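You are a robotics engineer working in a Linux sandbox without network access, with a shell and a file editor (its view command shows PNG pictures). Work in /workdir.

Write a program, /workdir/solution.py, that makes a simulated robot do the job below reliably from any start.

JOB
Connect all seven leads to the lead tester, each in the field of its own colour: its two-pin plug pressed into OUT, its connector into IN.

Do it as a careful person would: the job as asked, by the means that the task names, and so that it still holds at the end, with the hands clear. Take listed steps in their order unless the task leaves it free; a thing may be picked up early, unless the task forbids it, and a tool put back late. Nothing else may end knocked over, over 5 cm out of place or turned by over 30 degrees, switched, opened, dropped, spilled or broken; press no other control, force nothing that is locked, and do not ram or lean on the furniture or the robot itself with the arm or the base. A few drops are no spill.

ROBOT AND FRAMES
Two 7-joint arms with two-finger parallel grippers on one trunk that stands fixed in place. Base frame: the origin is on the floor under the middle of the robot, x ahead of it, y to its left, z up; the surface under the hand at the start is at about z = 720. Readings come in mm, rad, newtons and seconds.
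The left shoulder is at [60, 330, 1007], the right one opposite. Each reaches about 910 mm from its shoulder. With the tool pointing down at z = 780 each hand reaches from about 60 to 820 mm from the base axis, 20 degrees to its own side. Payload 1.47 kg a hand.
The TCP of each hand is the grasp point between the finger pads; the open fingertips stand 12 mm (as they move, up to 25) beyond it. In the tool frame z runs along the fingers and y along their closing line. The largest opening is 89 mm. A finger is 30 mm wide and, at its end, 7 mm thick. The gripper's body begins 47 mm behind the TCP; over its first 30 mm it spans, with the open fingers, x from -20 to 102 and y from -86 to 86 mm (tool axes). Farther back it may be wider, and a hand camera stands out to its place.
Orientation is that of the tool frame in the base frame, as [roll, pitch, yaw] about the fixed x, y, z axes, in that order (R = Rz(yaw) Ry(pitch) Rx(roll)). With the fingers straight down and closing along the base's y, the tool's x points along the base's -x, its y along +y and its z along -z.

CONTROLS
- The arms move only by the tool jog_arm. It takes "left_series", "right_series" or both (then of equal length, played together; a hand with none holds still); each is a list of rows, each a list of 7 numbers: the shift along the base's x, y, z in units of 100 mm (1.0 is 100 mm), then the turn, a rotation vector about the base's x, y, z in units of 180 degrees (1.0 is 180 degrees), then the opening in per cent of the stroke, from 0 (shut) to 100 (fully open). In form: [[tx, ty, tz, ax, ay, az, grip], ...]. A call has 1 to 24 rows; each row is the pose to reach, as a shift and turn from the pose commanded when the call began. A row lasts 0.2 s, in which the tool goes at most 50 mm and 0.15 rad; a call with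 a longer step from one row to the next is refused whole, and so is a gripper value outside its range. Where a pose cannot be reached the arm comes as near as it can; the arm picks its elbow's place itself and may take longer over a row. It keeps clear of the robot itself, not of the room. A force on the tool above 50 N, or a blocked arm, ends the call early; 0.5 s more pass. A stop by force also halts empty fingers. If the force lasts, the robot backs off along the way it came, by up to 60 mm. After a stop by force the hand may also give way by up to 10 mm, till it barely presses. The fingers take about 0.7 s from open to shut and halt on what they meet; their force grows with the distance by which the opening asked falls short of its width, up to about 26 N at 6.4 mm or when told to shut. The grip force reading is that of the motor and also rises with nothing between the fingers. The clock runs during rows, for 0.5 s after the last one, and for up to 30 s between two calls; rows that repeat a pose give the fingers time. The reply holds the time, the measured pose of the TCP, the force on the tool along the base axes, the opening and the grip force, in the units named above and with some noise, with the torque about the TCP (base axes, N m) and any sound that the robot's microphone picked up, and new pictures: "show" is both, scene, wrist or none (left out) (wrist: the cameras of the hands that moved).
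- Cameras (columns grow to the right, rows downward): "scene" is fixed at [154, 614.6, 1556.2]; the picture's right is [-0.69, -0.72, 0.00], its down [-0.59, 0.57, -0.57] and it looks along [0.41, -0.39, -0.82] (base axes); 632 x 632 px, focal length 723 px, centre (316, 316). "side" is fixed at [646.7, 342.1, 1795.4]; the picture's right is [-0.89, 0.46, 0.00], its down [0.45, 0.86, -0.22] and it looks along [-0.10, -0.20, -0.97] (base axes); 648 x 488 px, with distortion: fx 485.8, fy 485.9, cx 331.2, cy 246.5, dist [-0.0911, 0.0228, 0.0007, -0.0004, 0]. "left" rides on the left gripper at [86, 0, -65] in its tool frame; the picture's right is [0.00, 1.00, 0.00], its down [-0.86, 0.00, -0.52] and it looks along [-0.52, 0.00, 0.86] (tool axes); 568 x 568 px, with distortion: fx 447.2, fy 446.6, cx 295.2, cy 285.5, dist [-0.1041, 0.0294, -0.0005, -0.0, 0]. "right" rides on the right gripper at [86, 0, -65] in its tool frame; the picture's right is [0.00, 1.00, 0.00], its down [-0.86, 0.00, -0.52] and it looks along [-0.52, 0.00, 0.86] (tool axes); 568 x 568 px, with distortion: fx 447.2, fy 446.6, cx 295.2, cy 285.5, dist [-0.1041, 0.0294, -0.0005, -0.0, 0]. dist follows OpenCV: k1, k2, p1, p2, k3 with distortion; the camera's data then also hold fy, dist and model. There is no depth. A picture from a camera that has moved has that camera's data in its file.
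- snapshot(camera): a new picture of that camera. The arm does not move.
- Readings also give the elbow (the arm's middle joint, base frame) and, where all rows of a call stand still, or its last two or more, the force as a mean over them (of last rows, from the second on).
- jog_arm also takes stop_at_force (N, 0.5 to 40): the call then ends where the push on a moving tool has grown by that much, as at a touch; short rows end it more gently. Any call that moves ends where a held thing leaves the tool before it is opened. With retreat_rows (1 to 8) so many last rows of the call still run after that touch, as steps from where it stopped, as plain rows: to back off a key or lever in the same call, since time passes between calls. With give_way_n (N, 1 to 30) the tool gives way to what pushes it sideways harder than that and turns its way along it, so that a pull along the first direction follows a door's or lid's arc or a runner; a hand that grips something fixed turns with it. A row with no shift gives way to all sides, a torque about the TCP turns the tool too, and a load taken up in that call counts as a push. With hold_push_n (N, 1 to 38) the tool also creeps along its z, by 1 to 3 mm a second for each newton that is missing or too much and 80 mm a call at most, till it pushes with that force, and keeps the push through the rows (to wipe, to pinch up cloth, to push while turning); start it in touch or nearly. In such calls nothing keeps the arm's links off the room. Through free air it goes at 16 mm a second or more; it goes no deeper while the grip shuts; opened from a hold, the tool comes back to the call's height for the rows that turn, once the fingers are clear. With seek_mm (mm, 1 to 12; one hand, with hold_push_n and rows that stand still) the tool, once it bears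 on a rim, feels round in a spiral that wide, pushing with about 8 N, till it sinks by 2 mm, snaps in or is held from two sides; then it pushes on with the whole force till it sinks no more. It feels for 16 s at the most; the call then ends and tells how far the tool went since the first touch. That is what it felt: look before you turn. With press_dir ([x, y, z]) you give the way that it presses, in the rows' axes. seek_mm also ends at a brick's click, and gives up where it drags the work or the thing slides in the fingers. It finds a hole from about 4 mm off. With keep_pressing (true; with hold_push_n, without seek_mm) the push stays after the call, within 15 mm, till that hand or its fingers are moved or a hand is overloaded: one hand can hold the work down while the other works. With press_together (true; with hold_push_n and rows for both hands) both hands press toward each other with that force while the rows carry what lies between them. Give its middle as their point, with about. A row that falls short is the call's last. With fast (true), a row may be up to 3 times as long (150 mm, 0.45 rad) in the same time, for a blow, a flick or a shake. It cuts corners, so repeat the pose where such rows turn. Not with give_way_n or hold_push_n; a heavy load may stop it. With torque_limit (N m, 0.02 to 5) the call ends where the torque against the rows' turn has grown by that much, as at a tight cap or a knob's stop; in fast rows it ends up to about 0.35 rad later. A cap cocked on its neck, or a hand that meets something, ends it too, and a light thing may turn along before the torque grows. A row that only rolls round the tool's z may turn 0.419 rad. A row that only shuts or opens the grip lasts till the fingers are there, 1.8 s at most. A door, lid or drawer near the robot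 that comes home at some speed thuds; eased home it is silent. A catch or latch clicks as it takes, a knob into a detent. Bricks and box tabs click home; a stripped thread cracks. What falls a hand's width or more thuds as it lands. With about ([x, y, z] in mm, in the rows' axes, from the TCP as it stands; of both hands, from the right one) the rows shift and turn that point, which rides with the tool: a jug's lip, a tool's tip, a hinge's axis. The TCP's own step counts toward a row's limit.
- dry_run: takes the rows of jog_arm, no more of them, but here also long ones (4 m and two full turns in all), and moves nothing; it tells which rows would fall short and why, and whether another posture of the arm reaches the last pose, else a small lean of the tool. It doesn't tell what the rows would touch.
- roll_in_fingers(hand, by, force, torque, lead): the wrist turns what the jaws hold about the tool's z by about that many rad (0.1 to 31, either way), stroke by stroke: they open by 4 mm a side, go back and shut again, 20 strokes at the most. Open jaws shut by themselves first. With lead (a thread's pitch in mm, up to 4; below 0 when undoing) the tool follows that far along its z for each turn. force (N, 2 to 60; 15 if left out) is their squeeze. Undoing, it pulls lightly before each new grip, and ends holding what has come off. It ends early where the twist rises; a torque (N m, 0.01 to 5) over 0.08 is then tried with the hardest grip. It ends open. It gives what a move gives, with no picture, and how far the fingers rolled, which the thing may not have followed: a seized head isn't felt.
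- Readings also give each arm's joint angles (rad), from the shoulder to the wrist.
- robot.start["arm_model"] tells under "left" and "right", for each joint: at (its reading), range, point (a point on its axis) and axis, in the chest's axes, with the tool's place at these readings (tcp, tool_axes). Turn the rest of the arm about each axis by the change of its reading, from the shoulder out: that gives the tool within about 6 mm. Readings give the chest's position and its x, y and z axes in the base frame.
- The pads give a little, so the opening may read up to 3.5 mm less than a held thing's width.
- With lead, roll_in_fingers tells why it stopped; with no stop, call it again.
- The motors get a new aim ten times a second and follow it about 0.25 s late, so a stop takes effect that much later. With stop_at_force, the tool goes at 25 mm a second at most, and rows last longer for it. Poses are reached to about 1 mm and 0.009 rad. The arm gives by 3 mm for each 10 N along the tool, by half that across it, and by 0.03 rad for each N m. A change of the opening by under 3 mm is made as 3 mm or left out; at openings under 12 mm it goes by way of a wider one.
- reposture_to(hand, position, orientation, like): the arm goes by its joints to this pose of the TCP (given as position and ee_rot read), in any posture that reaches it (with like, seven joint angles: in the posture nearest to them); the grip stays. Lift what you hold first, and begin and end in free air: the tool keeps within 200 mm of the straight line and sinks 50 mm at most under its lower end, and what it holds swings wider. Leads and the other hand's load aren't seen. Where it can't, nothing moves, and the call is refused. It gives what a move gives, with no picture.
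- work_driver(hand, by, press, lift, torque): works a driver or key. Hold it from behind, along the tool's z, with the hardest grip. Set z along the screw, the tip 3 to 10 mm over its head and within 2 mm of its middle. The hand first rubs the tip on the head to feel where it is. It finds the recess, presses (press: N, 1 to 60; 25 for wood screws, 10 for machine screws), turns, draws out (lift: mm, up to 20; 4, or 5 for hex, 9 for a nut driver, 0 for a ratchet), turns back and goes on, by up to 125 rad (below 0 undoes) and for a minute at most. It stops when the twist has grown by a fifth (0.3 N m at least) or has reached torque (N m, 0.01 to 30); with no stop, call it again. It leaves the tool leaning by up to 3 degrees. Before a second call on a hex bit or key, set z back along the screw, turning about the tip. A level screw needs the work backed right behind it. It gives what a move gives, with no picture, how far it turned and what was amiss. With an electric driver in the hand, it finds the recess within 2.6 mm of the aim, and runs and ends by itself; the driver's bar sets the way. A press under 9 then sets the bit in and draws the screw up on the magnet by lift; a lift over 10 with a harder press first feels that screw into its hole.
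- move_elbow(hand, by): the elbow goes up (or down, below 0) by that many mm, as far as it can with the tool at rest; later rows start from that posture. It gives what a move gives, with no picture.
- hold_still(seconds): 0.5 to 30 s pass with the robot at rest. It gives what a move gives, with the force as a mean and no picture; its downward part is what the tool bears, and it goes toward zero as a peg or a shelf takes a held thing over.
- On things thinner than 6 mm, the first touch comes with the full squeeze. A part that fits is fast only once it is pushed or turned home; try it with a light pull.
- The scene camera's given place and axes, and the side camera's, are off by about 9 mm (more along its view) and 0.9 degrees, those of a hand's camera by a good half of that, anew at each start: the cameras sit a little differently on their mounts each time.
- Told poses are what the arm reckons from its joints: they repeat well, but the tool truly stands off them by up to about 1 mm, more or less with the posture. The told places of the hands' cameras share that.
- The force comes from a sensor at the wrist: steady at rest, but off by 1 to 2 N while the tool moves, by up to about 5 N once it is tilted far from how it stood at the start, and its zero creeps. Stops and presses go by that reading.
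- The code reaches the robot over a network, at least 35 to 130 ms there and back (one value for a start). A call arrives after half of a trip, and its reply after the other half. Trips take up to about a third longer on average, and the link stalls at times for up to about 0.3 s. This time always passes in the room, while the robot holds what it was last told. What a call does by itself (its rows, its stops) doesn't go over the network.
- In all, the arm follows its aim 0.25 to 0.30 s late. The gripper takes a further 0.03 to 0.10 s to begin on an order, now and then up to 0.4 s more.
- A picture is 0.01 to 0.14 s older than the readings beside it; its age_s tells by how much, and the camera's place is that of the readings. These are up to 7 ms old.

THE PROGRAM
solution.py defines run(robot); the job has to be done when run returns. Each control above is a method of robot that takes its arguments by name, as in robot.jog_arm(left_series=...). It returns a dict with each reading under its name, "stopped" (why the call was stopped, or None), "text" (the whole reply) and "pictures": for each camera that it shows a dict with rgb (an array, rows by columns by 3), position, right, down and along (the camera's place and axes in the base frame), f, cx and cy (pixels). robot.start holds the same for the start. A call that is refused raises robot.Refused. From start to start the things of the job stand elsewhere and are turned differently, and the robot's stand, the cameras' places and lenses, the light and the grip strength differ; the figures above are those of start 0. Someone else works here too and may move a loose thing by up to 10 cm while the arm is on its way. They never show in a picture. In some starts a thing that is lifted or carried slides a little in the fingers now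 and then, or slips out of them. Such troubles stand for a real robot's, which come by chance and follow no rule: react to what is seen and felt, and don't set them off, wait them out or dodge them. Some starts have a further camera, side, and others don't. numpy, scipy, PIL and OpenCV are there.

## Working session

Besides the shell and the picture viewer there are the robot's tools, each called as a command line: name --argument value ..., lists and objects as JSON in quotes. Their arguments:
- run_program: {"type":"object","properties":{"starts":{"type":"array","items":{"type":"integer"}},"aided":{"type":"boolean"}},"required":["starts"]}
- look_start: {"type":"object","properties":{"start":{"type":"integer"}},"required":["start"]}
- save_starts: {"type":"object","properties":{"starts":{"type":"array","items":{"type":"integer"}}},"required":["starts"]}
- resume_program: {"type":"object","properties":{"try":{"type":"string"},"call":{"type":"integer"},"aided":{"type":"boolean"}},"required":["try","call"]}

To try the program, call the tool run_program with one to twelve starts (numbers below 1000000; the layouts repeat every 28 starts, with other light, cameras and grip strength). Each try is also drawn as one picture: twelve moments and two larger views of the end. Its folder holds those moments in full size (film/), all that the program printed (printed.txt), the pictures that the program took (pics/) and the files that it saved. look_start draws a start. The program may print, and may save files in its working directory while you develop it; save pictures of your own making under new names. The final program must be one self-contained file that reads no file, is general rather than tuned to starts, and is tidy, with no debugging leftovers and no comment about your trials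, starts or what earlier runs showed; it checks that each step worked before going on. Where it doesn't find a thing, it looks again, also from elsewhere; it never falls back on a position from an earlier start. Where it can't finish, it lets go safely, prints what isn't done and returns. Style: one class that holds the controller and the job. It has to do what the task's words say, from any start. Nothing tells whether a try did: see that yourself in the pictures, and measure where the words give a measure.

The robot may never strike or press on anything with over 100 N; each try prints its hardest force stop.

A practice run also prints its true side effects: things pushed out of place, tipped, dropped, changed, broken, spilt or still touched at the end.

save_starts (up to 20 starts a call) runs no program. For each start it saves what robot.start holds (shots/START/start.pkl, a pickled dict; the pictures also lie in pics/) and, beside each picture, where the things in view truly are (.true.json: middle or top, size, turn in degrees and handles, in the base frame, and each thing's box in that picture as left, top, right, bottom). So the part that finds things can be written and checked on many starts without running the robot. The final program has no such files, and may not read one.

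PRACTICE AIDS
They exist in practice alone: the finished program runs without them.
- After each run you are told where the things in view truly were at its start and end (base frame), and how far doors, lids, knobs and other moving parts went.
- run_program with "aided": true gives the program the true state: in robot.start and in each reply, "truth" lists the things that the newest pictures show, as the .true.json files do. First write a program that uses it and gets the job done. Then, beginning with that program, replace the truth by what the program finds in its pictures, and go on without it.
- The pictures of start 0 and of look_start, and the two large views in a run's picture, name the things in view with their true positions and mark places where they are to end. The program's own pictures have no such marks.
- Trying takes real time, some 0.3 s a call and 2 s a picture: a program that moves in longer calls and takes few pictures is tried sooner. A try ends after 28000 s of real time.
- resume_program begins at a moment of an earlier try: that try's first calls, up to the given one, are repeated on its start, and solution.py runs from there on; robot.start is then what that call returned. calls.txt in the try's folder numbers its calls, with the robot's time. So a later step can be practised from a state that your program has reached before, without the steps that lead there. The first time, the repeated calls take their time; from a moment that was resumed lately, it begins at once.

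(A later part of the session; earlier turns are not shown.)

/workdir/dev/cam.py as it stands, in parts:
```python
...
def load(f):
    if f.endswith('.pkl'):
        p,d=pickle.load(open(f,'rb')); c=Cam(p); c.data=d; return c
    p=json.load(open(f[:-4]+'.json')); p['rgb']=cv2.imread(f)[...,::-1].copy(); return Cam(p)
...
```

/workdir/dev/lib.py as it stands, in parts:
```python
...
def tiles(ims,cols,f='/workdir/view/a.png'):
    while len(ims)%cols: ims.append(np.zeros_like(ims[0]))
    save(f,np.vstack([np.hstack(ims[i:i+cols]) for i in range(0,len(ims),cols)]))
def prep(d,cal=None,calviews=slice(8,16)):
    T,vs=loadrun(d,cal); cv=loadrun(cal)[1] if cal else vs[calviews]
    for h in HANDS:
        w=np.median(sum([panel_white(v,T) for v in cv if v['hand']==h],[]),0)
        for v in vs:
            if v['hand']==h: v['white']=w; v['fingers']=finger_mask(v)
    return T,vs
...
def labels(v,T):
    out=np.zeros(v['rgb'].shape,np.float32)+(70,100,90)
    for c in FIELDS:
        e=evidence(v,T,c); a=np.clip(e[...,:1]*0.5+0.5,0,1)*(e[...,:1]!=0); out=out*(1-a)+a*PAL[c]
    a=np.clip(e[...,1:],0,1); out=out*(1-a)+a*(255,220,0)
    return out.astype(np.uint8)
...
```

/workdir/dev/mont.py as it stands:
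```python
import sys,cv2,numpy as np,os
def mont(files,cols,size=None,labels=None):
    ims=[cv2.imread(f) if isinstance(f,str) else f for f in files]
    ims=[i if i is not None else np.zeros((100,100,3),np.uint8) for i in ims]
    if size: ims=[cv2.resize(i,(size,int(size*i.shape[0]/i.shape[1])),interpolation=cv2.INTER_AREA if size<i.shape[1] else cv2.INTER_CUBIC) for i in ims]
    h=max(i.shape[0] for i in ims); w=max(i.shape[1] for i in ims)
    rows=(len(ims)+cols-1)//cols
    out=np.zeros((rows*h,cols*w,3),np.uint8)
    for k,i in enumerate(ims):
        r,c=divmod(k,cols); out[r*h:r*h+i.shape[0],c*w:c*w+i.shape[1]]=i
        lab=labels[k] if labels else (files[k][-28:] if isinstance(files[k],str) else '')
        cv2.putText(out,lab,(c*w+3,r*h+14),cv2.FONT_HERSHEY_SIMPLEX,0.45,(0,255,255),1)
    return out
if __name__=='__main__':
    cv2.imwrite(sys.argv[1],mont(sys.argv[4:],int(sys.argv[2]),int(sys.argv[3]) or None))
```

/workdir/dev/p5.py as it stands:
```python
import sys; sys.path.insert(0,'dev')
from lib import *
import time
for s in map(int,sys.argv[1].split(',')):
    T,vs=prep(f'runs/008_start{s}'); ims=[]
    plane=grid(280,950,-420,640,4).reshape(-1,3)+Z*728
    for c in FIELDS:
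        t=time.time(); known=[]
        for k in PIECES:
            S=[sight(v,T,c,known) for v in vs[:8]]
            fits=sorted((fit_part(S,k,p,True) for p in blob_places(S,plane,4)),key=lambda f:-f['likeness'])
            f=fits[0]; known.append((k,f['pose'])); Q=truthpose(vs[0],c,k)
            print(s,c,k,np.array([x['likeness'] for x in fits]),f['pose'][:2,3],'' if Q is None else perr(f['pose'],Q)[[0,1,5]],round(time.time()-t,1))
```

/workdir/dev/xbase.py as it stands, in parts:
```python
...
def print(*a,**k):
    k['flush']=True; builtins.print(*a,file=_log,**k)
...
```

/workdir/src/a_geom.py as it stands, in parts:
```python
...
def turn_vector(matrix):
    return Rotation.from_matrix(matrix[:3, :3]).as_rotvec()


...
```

```bash
cd /workdir && sed -i 's/away \*= np.linalg.norm(s\[.eye.\] - part\[:3, 3\]) \/ s\[.view.\]\[.f.\]\[0\]/away = np.minimum(away, 99) * np.linalg.norm(s['"'eye'"'] - part[:3, 3]) \/ s['"'view'"']['"'f'"'][0]/' src/e_see.py && python3 dev/p5.py 13,26,27 | awk '{print}' | cut -c1-110 && cat > dev/p4.py <<'E'
import sys; sys.path.insert(0,'dev')
from lib import *
ims=[]
for a in sys.argv[1:]:
    s,l=a.split(':'); T,vs=prep(f'runs/008_start{s}')
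    for i in map(int,l.split(',')): ims+=[cv2.resize(x,(400,400),interpolation=cv2.INTER_AREA) for x in (vs[i]['rgb'],labels(vs[i],T))]
tiles(ims,4)
E
python3 dev/p4.py 11:4,7,22,23 13:4,23
```

```text
13 grey plug [0.72 0.72 0.01 0.  ] [ 750.35 -160.87]  1.3
13 grey connector [ 0.75  0.75  0.75 -0.23] [ 805.11 -153.49]  2.4
13 green plug [0.68 0.67 0.12 0.1 ] [607.36 355.83]  0.9
13 green connector [ 0.79  0.79  0.42 -0.15] [658.33 361.59]  1.7
13 brown plug [0.78 0.78 0.05 0.05] [752.9  175.89] [-1.14  1.06 -1.17] 1.2
13 brown connector [ 0.81  0.81 -0.25 -0.42] [803.69 170.9 ] [-2.18  2.23 -0.04] 2.4
13 blue plug [0.66 0.65 0.08 0.06] [414.69 368.69] [-0.65  0.73  0.03] 0.8
13 blue connector [ 0.82  0.82  0.81 -0.3 ] [466.13 372.61] [ 0.4   0.11 -0.45] 1.5
13 white plug [ 0.64  0.64 -0.1  -0.1 ] [ 486.91 -173.1 ] [-1.35  0.76 -0.86] 1.0
13 white connector [ 0.73  0.73  0.7  -0.48] [ 536.35 -188.08] [-0.51  1.57 -0.16] 2.0
13 red plug [ 0.87  0.82 -0.05 -0.05] [733.3  350.45] [ 1.57 -0.06  0.43] 1.0
13 red connector [ 0.74  0.74  0.66 -0.45] [782.76 364.46] [ 1.22 -1.55 -0.17] 2.0
13 black plug [ 0.57  0.55 -0.15 -0.15] [702.38 -71.48] [-0.22  1.67 -1.08] 1.0
13 black connector [ 0.56  0.56 -0.29 -0.84] [753.55 -66.37] [-0.87  2.67  0.97] 2.0
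26 grey plug [ 0.63  0.63 -0.1  -0.13] [ 704.07 -138.  ]  1.3
26 grey connector [0.59 0.59 0.14 0.11] [ 749.68 -163.18]  2.1
26 green plug [0.65 0.16 0.04 0.02] [550.55 224.88]  1.2
26 green connector [ 0.62  0.62 -0.24 -0.25] [601.77 234.5 ]  2.2
26 brown plug [ 0.81  0.81 -0.08 -0.08] [741.85   7.61] [ 2.55  0.56 -1.66] 0.8
26 brown connector [0.72 0.72 0.14 0.14] [792.44  -3.45] [ 2.43  0.95 -1.28] 1.6
26 blue plug [ 0.56  0.1   0.05 -0.  ] [373.02  99.02] [-3.85  1.5   0.48] 0.8
26 blue connector [ 0.66  0.65 -0.37 -0.43] [414.08 130.75] [-3.6   1.39  0.14] 1.6
26 white plug [ 0.61  0.01 -0.14 -0.14] [ 384.26 -171.91] [ 1.12 -0.06  0.94] 1.0
26 white connector [ 0.62  0.62  0.62 -0.86] [ 434.96 -183.07] [-0.08  0.03  0.51] 1.7
26 red plug [ 0.72  0.3  -0.05 -0.06] [742.52 210.07] [-3.67  3.53 -0.58] 1.2
26 red connector [ 0.68  0.67 -0.28 -0.58] [783.11 244.03] [-3.28  3.98  0.96] 2.3
26 black plug [ 0.55  0.47 -0.21 -0.21] [ 605.76 -261.  ] [ 0.03 -0.76 -0.26] 1.0
26 black connector [ 0.47  0.43  0.43 -0.81] [ 658.41 -265.58] [-0.61  0.56  3.12] 2.0
27 grey plug [ 0.58  0.58 -0.15 -0.16] [ 716.01 -110.19]  1.3
27 grey connector [ 0.68  0.68 -0.13 -0.14] [ 765.04 -128.16]  2.2
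27 green plug [0.68 0.67 0.1  0.08] [729.6  253.75]  1.5
27 green connector [ 0.76  0.75  0.75 -0.2 ] [777.97 285.92]  2.9
27 brown plug [ 0.02  0.02 -0.47 -0.47] [759.97 123.67] [  -9.01  -55.44 -163.74] 1.0
27 brown connector [0.11 0.09 0.09 0.08] [667.44 627.68] [ 504.08  -35.45 -104.  ] 1.7
27 blue plug [ 0.1  -0.02 -0.13 -0.99] [459.78 146.09] [ 9.35 50.59 -5.46] 1.2
27 blue connector [ 0.17 -0.28 -0.34 -0.37] [429.22 189.55] [ -5.65 -51.56 170.11] 2.3
27 white plug [ 0.71 -0.06 -0.06 -0.11] [ 469.3  -225.19] [-2.11 -0.64  0.36] 1.0
27 white connector [ 0.69  0.67  0.66 -0.52] [ 519.21 -237.11] [-4.18  0.14  0.95] 1.9
27 red plug [ 0.84  0.84 -0.01 -0.01] [821.12 173.07] [1.94 1.28 0.43] 1.2
27 red connector [ 0.74  0.74  0.74 -0.46] [863.07 203.64] [1.43 1.54 0.59] 2.5
27 black plug [ 0.69  0.69 -0.07 -0.11] [ 604.76 -216.47] [-1.47 -0.76 -0.88] 1.1
27 black connector [0.67 0.67 0.66 0.65] [ 657.31 -218.99] [-1.99 -1.31  0.21] 2.2
```

View /workdir/view/a.png

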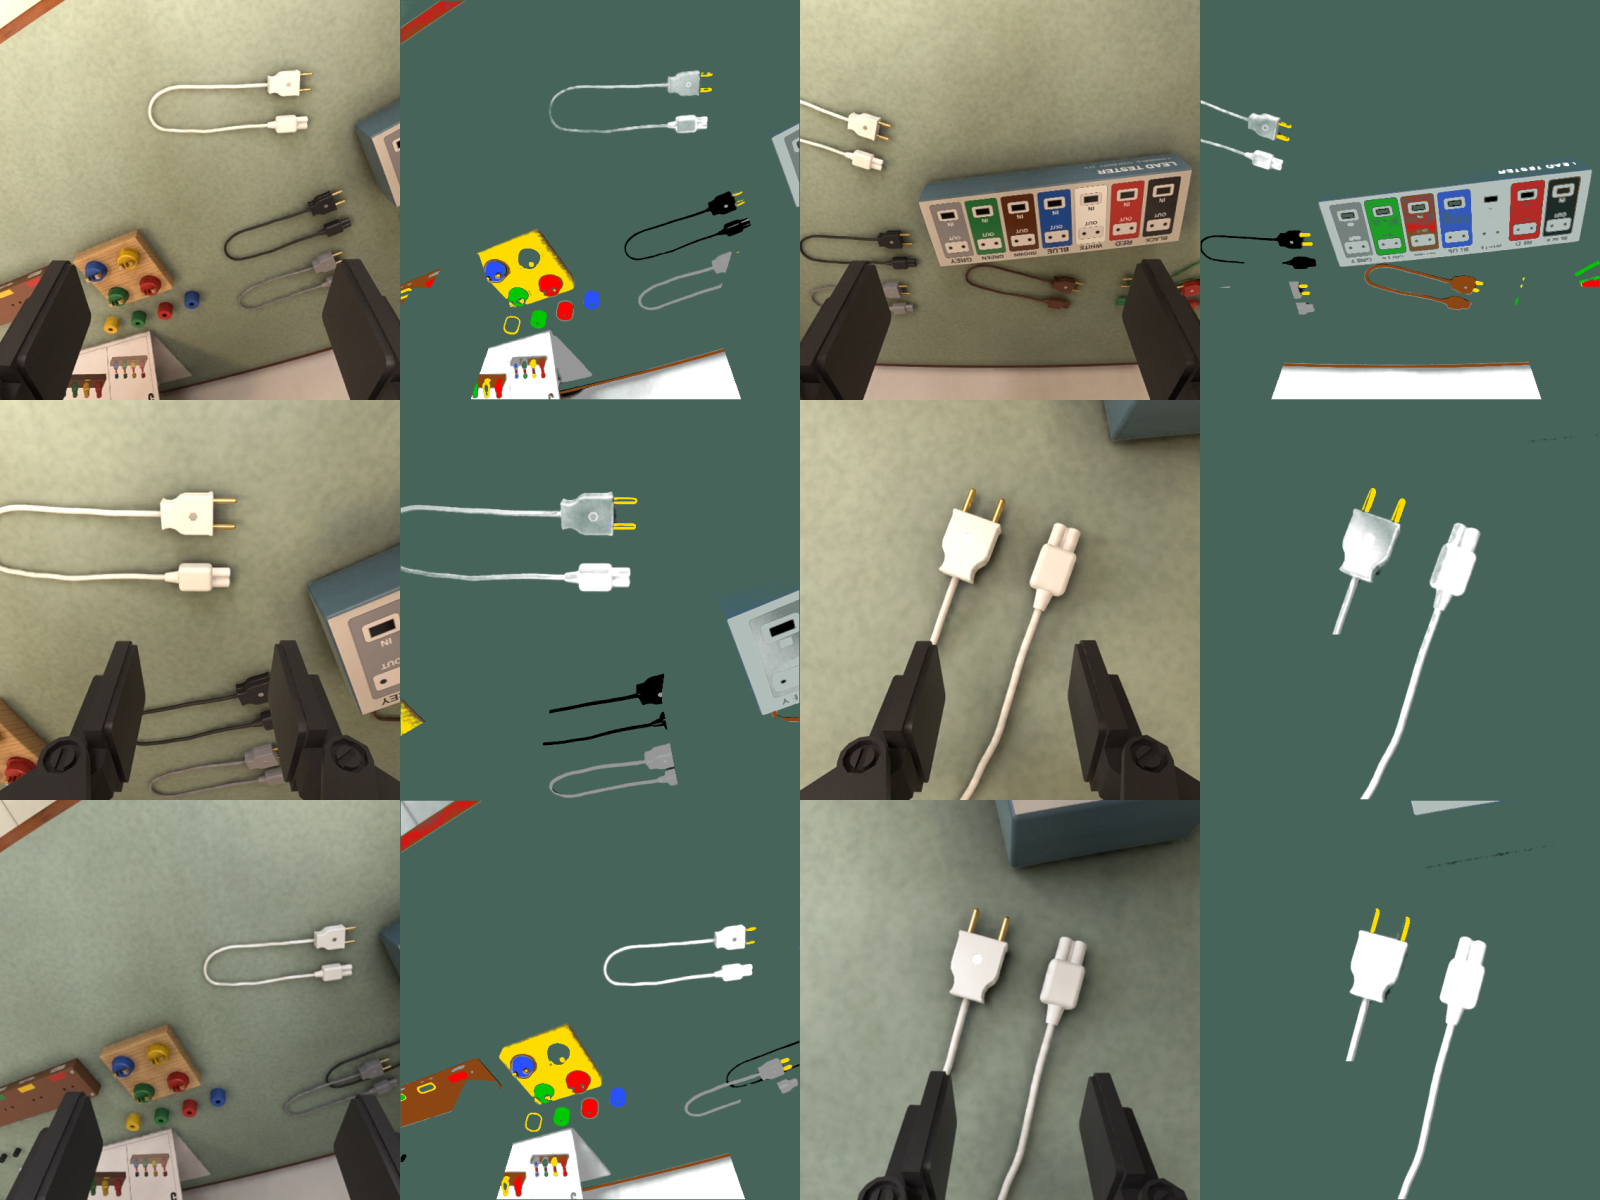

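```bash
cd /workdir && grep -n -i "stop\|none\|tester" runs/008_start26/log.txt runs/008_start27/log.txt | cut -c1-330; python3 - <<'E'
import sys; sys.path.insert(0,'dev')
from lib import *
for s in (5,8,11,13,26,27):
    T,m=pickle.load(open(f'runs/008_start{s}/cal.pkl','rb')); print(s,{h:(x[:3,3],np.degrees(turn_vector(x))) for h,x in m.items()})
    st=pickle.load(open(f'shots/{s}/start.pkl','rb')); print(st['chest position'],st['chest axes'])
E
python3 dev/p4.py 27:0,1,2,3,6,7
```

```text
runs/008_start26/log.txt:13:tester [596.90964797 -39.56512709 775.        ] 0.0 0.6755596399307251
runs/008_start27/log.txt:13:tester [624.35422536  45.69348207 775.        ] -2.0 0.7973440289497375
5 {'left': (array([ 0.99, -7.48, 10.67]), array([ 0.37, -0.26,  0.5 ])), 'right': (array([-4.16,  1.1 , -5.17]), array([ 0.23,  0.31, -0.26]))}
[0.1, -0.1, 1007.0] [[1.0, 0.0, 0.0], [0.0, 1.0, 0.0], [0.0, 0.0, 1.0]]
8 {'left': (array([-6.1 , -0.12,  0.76]), array([ 0.58, -0.13,  0.09])), 'right': (array([-2.61,  2.2 ,  1.09]), array([ 0.09,  0.09, -0.1 ]))}
[-0.0, 0.2, 1007.0] [[1.0, 0.0004, 0.0], [-0.0004, 1.0, 0.0], [0.0, 0.0, 1.0]]
11 {'left': (array([-1.79,  0.66, -1.87]), array([ 0.48,  0.02, -0.11])), 'right': (array([ 1.09,  1.83, -1.29]), array([-0.33, -0.2 ,  0.29]))}
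[0.0, -0.0, 1006.9] [[1.0, 0.0004, 0.0], [-0.0004, 1.0, 0.0], [0.0, 0.0, 1.0]]
13 {'left': (array([  1.32,   4.56, -12.63]), array([-0.04, -0.21, -0.06])), 'right': (array([-4.84, -8.82, -1.92]), array([-0.36, -0.12, -0.61]))}
[-0.1, 0.0, 1007.0] [[1.0, 0.0, 0.0], [0.0, 1.0, 0.0], [0.0, 0.0, 1.0]]
26 {'left': (array([-7.48, -2.68,  2.07]), array([0.04, 0.24, 0.55])), 'right': (array([ 6.84, -2.12, -3.19]), array([-0.55, -0.06,  0.41]))}
[-0.1, 0.1, 1007.0] [[1.0, 0.0004, 0.0], [-0.0004, 1.0, 0.0], [0.0, 0.0, 1.0]]
27 {'left': (array([ 3.13,  4.47, -0.02]), array([ 0.03,  0.17, -0.41])), 'right': (array([2.6 , 1.87, 3.51]), array([-0.16,  0.11,  0.5 ]))}
[0.1, -0.0, 1006.9] [[1.0, 0.0004, 0.0], [-0.0004, 1.0, 0.0], [0.0, 0.0, 1.0]]
```

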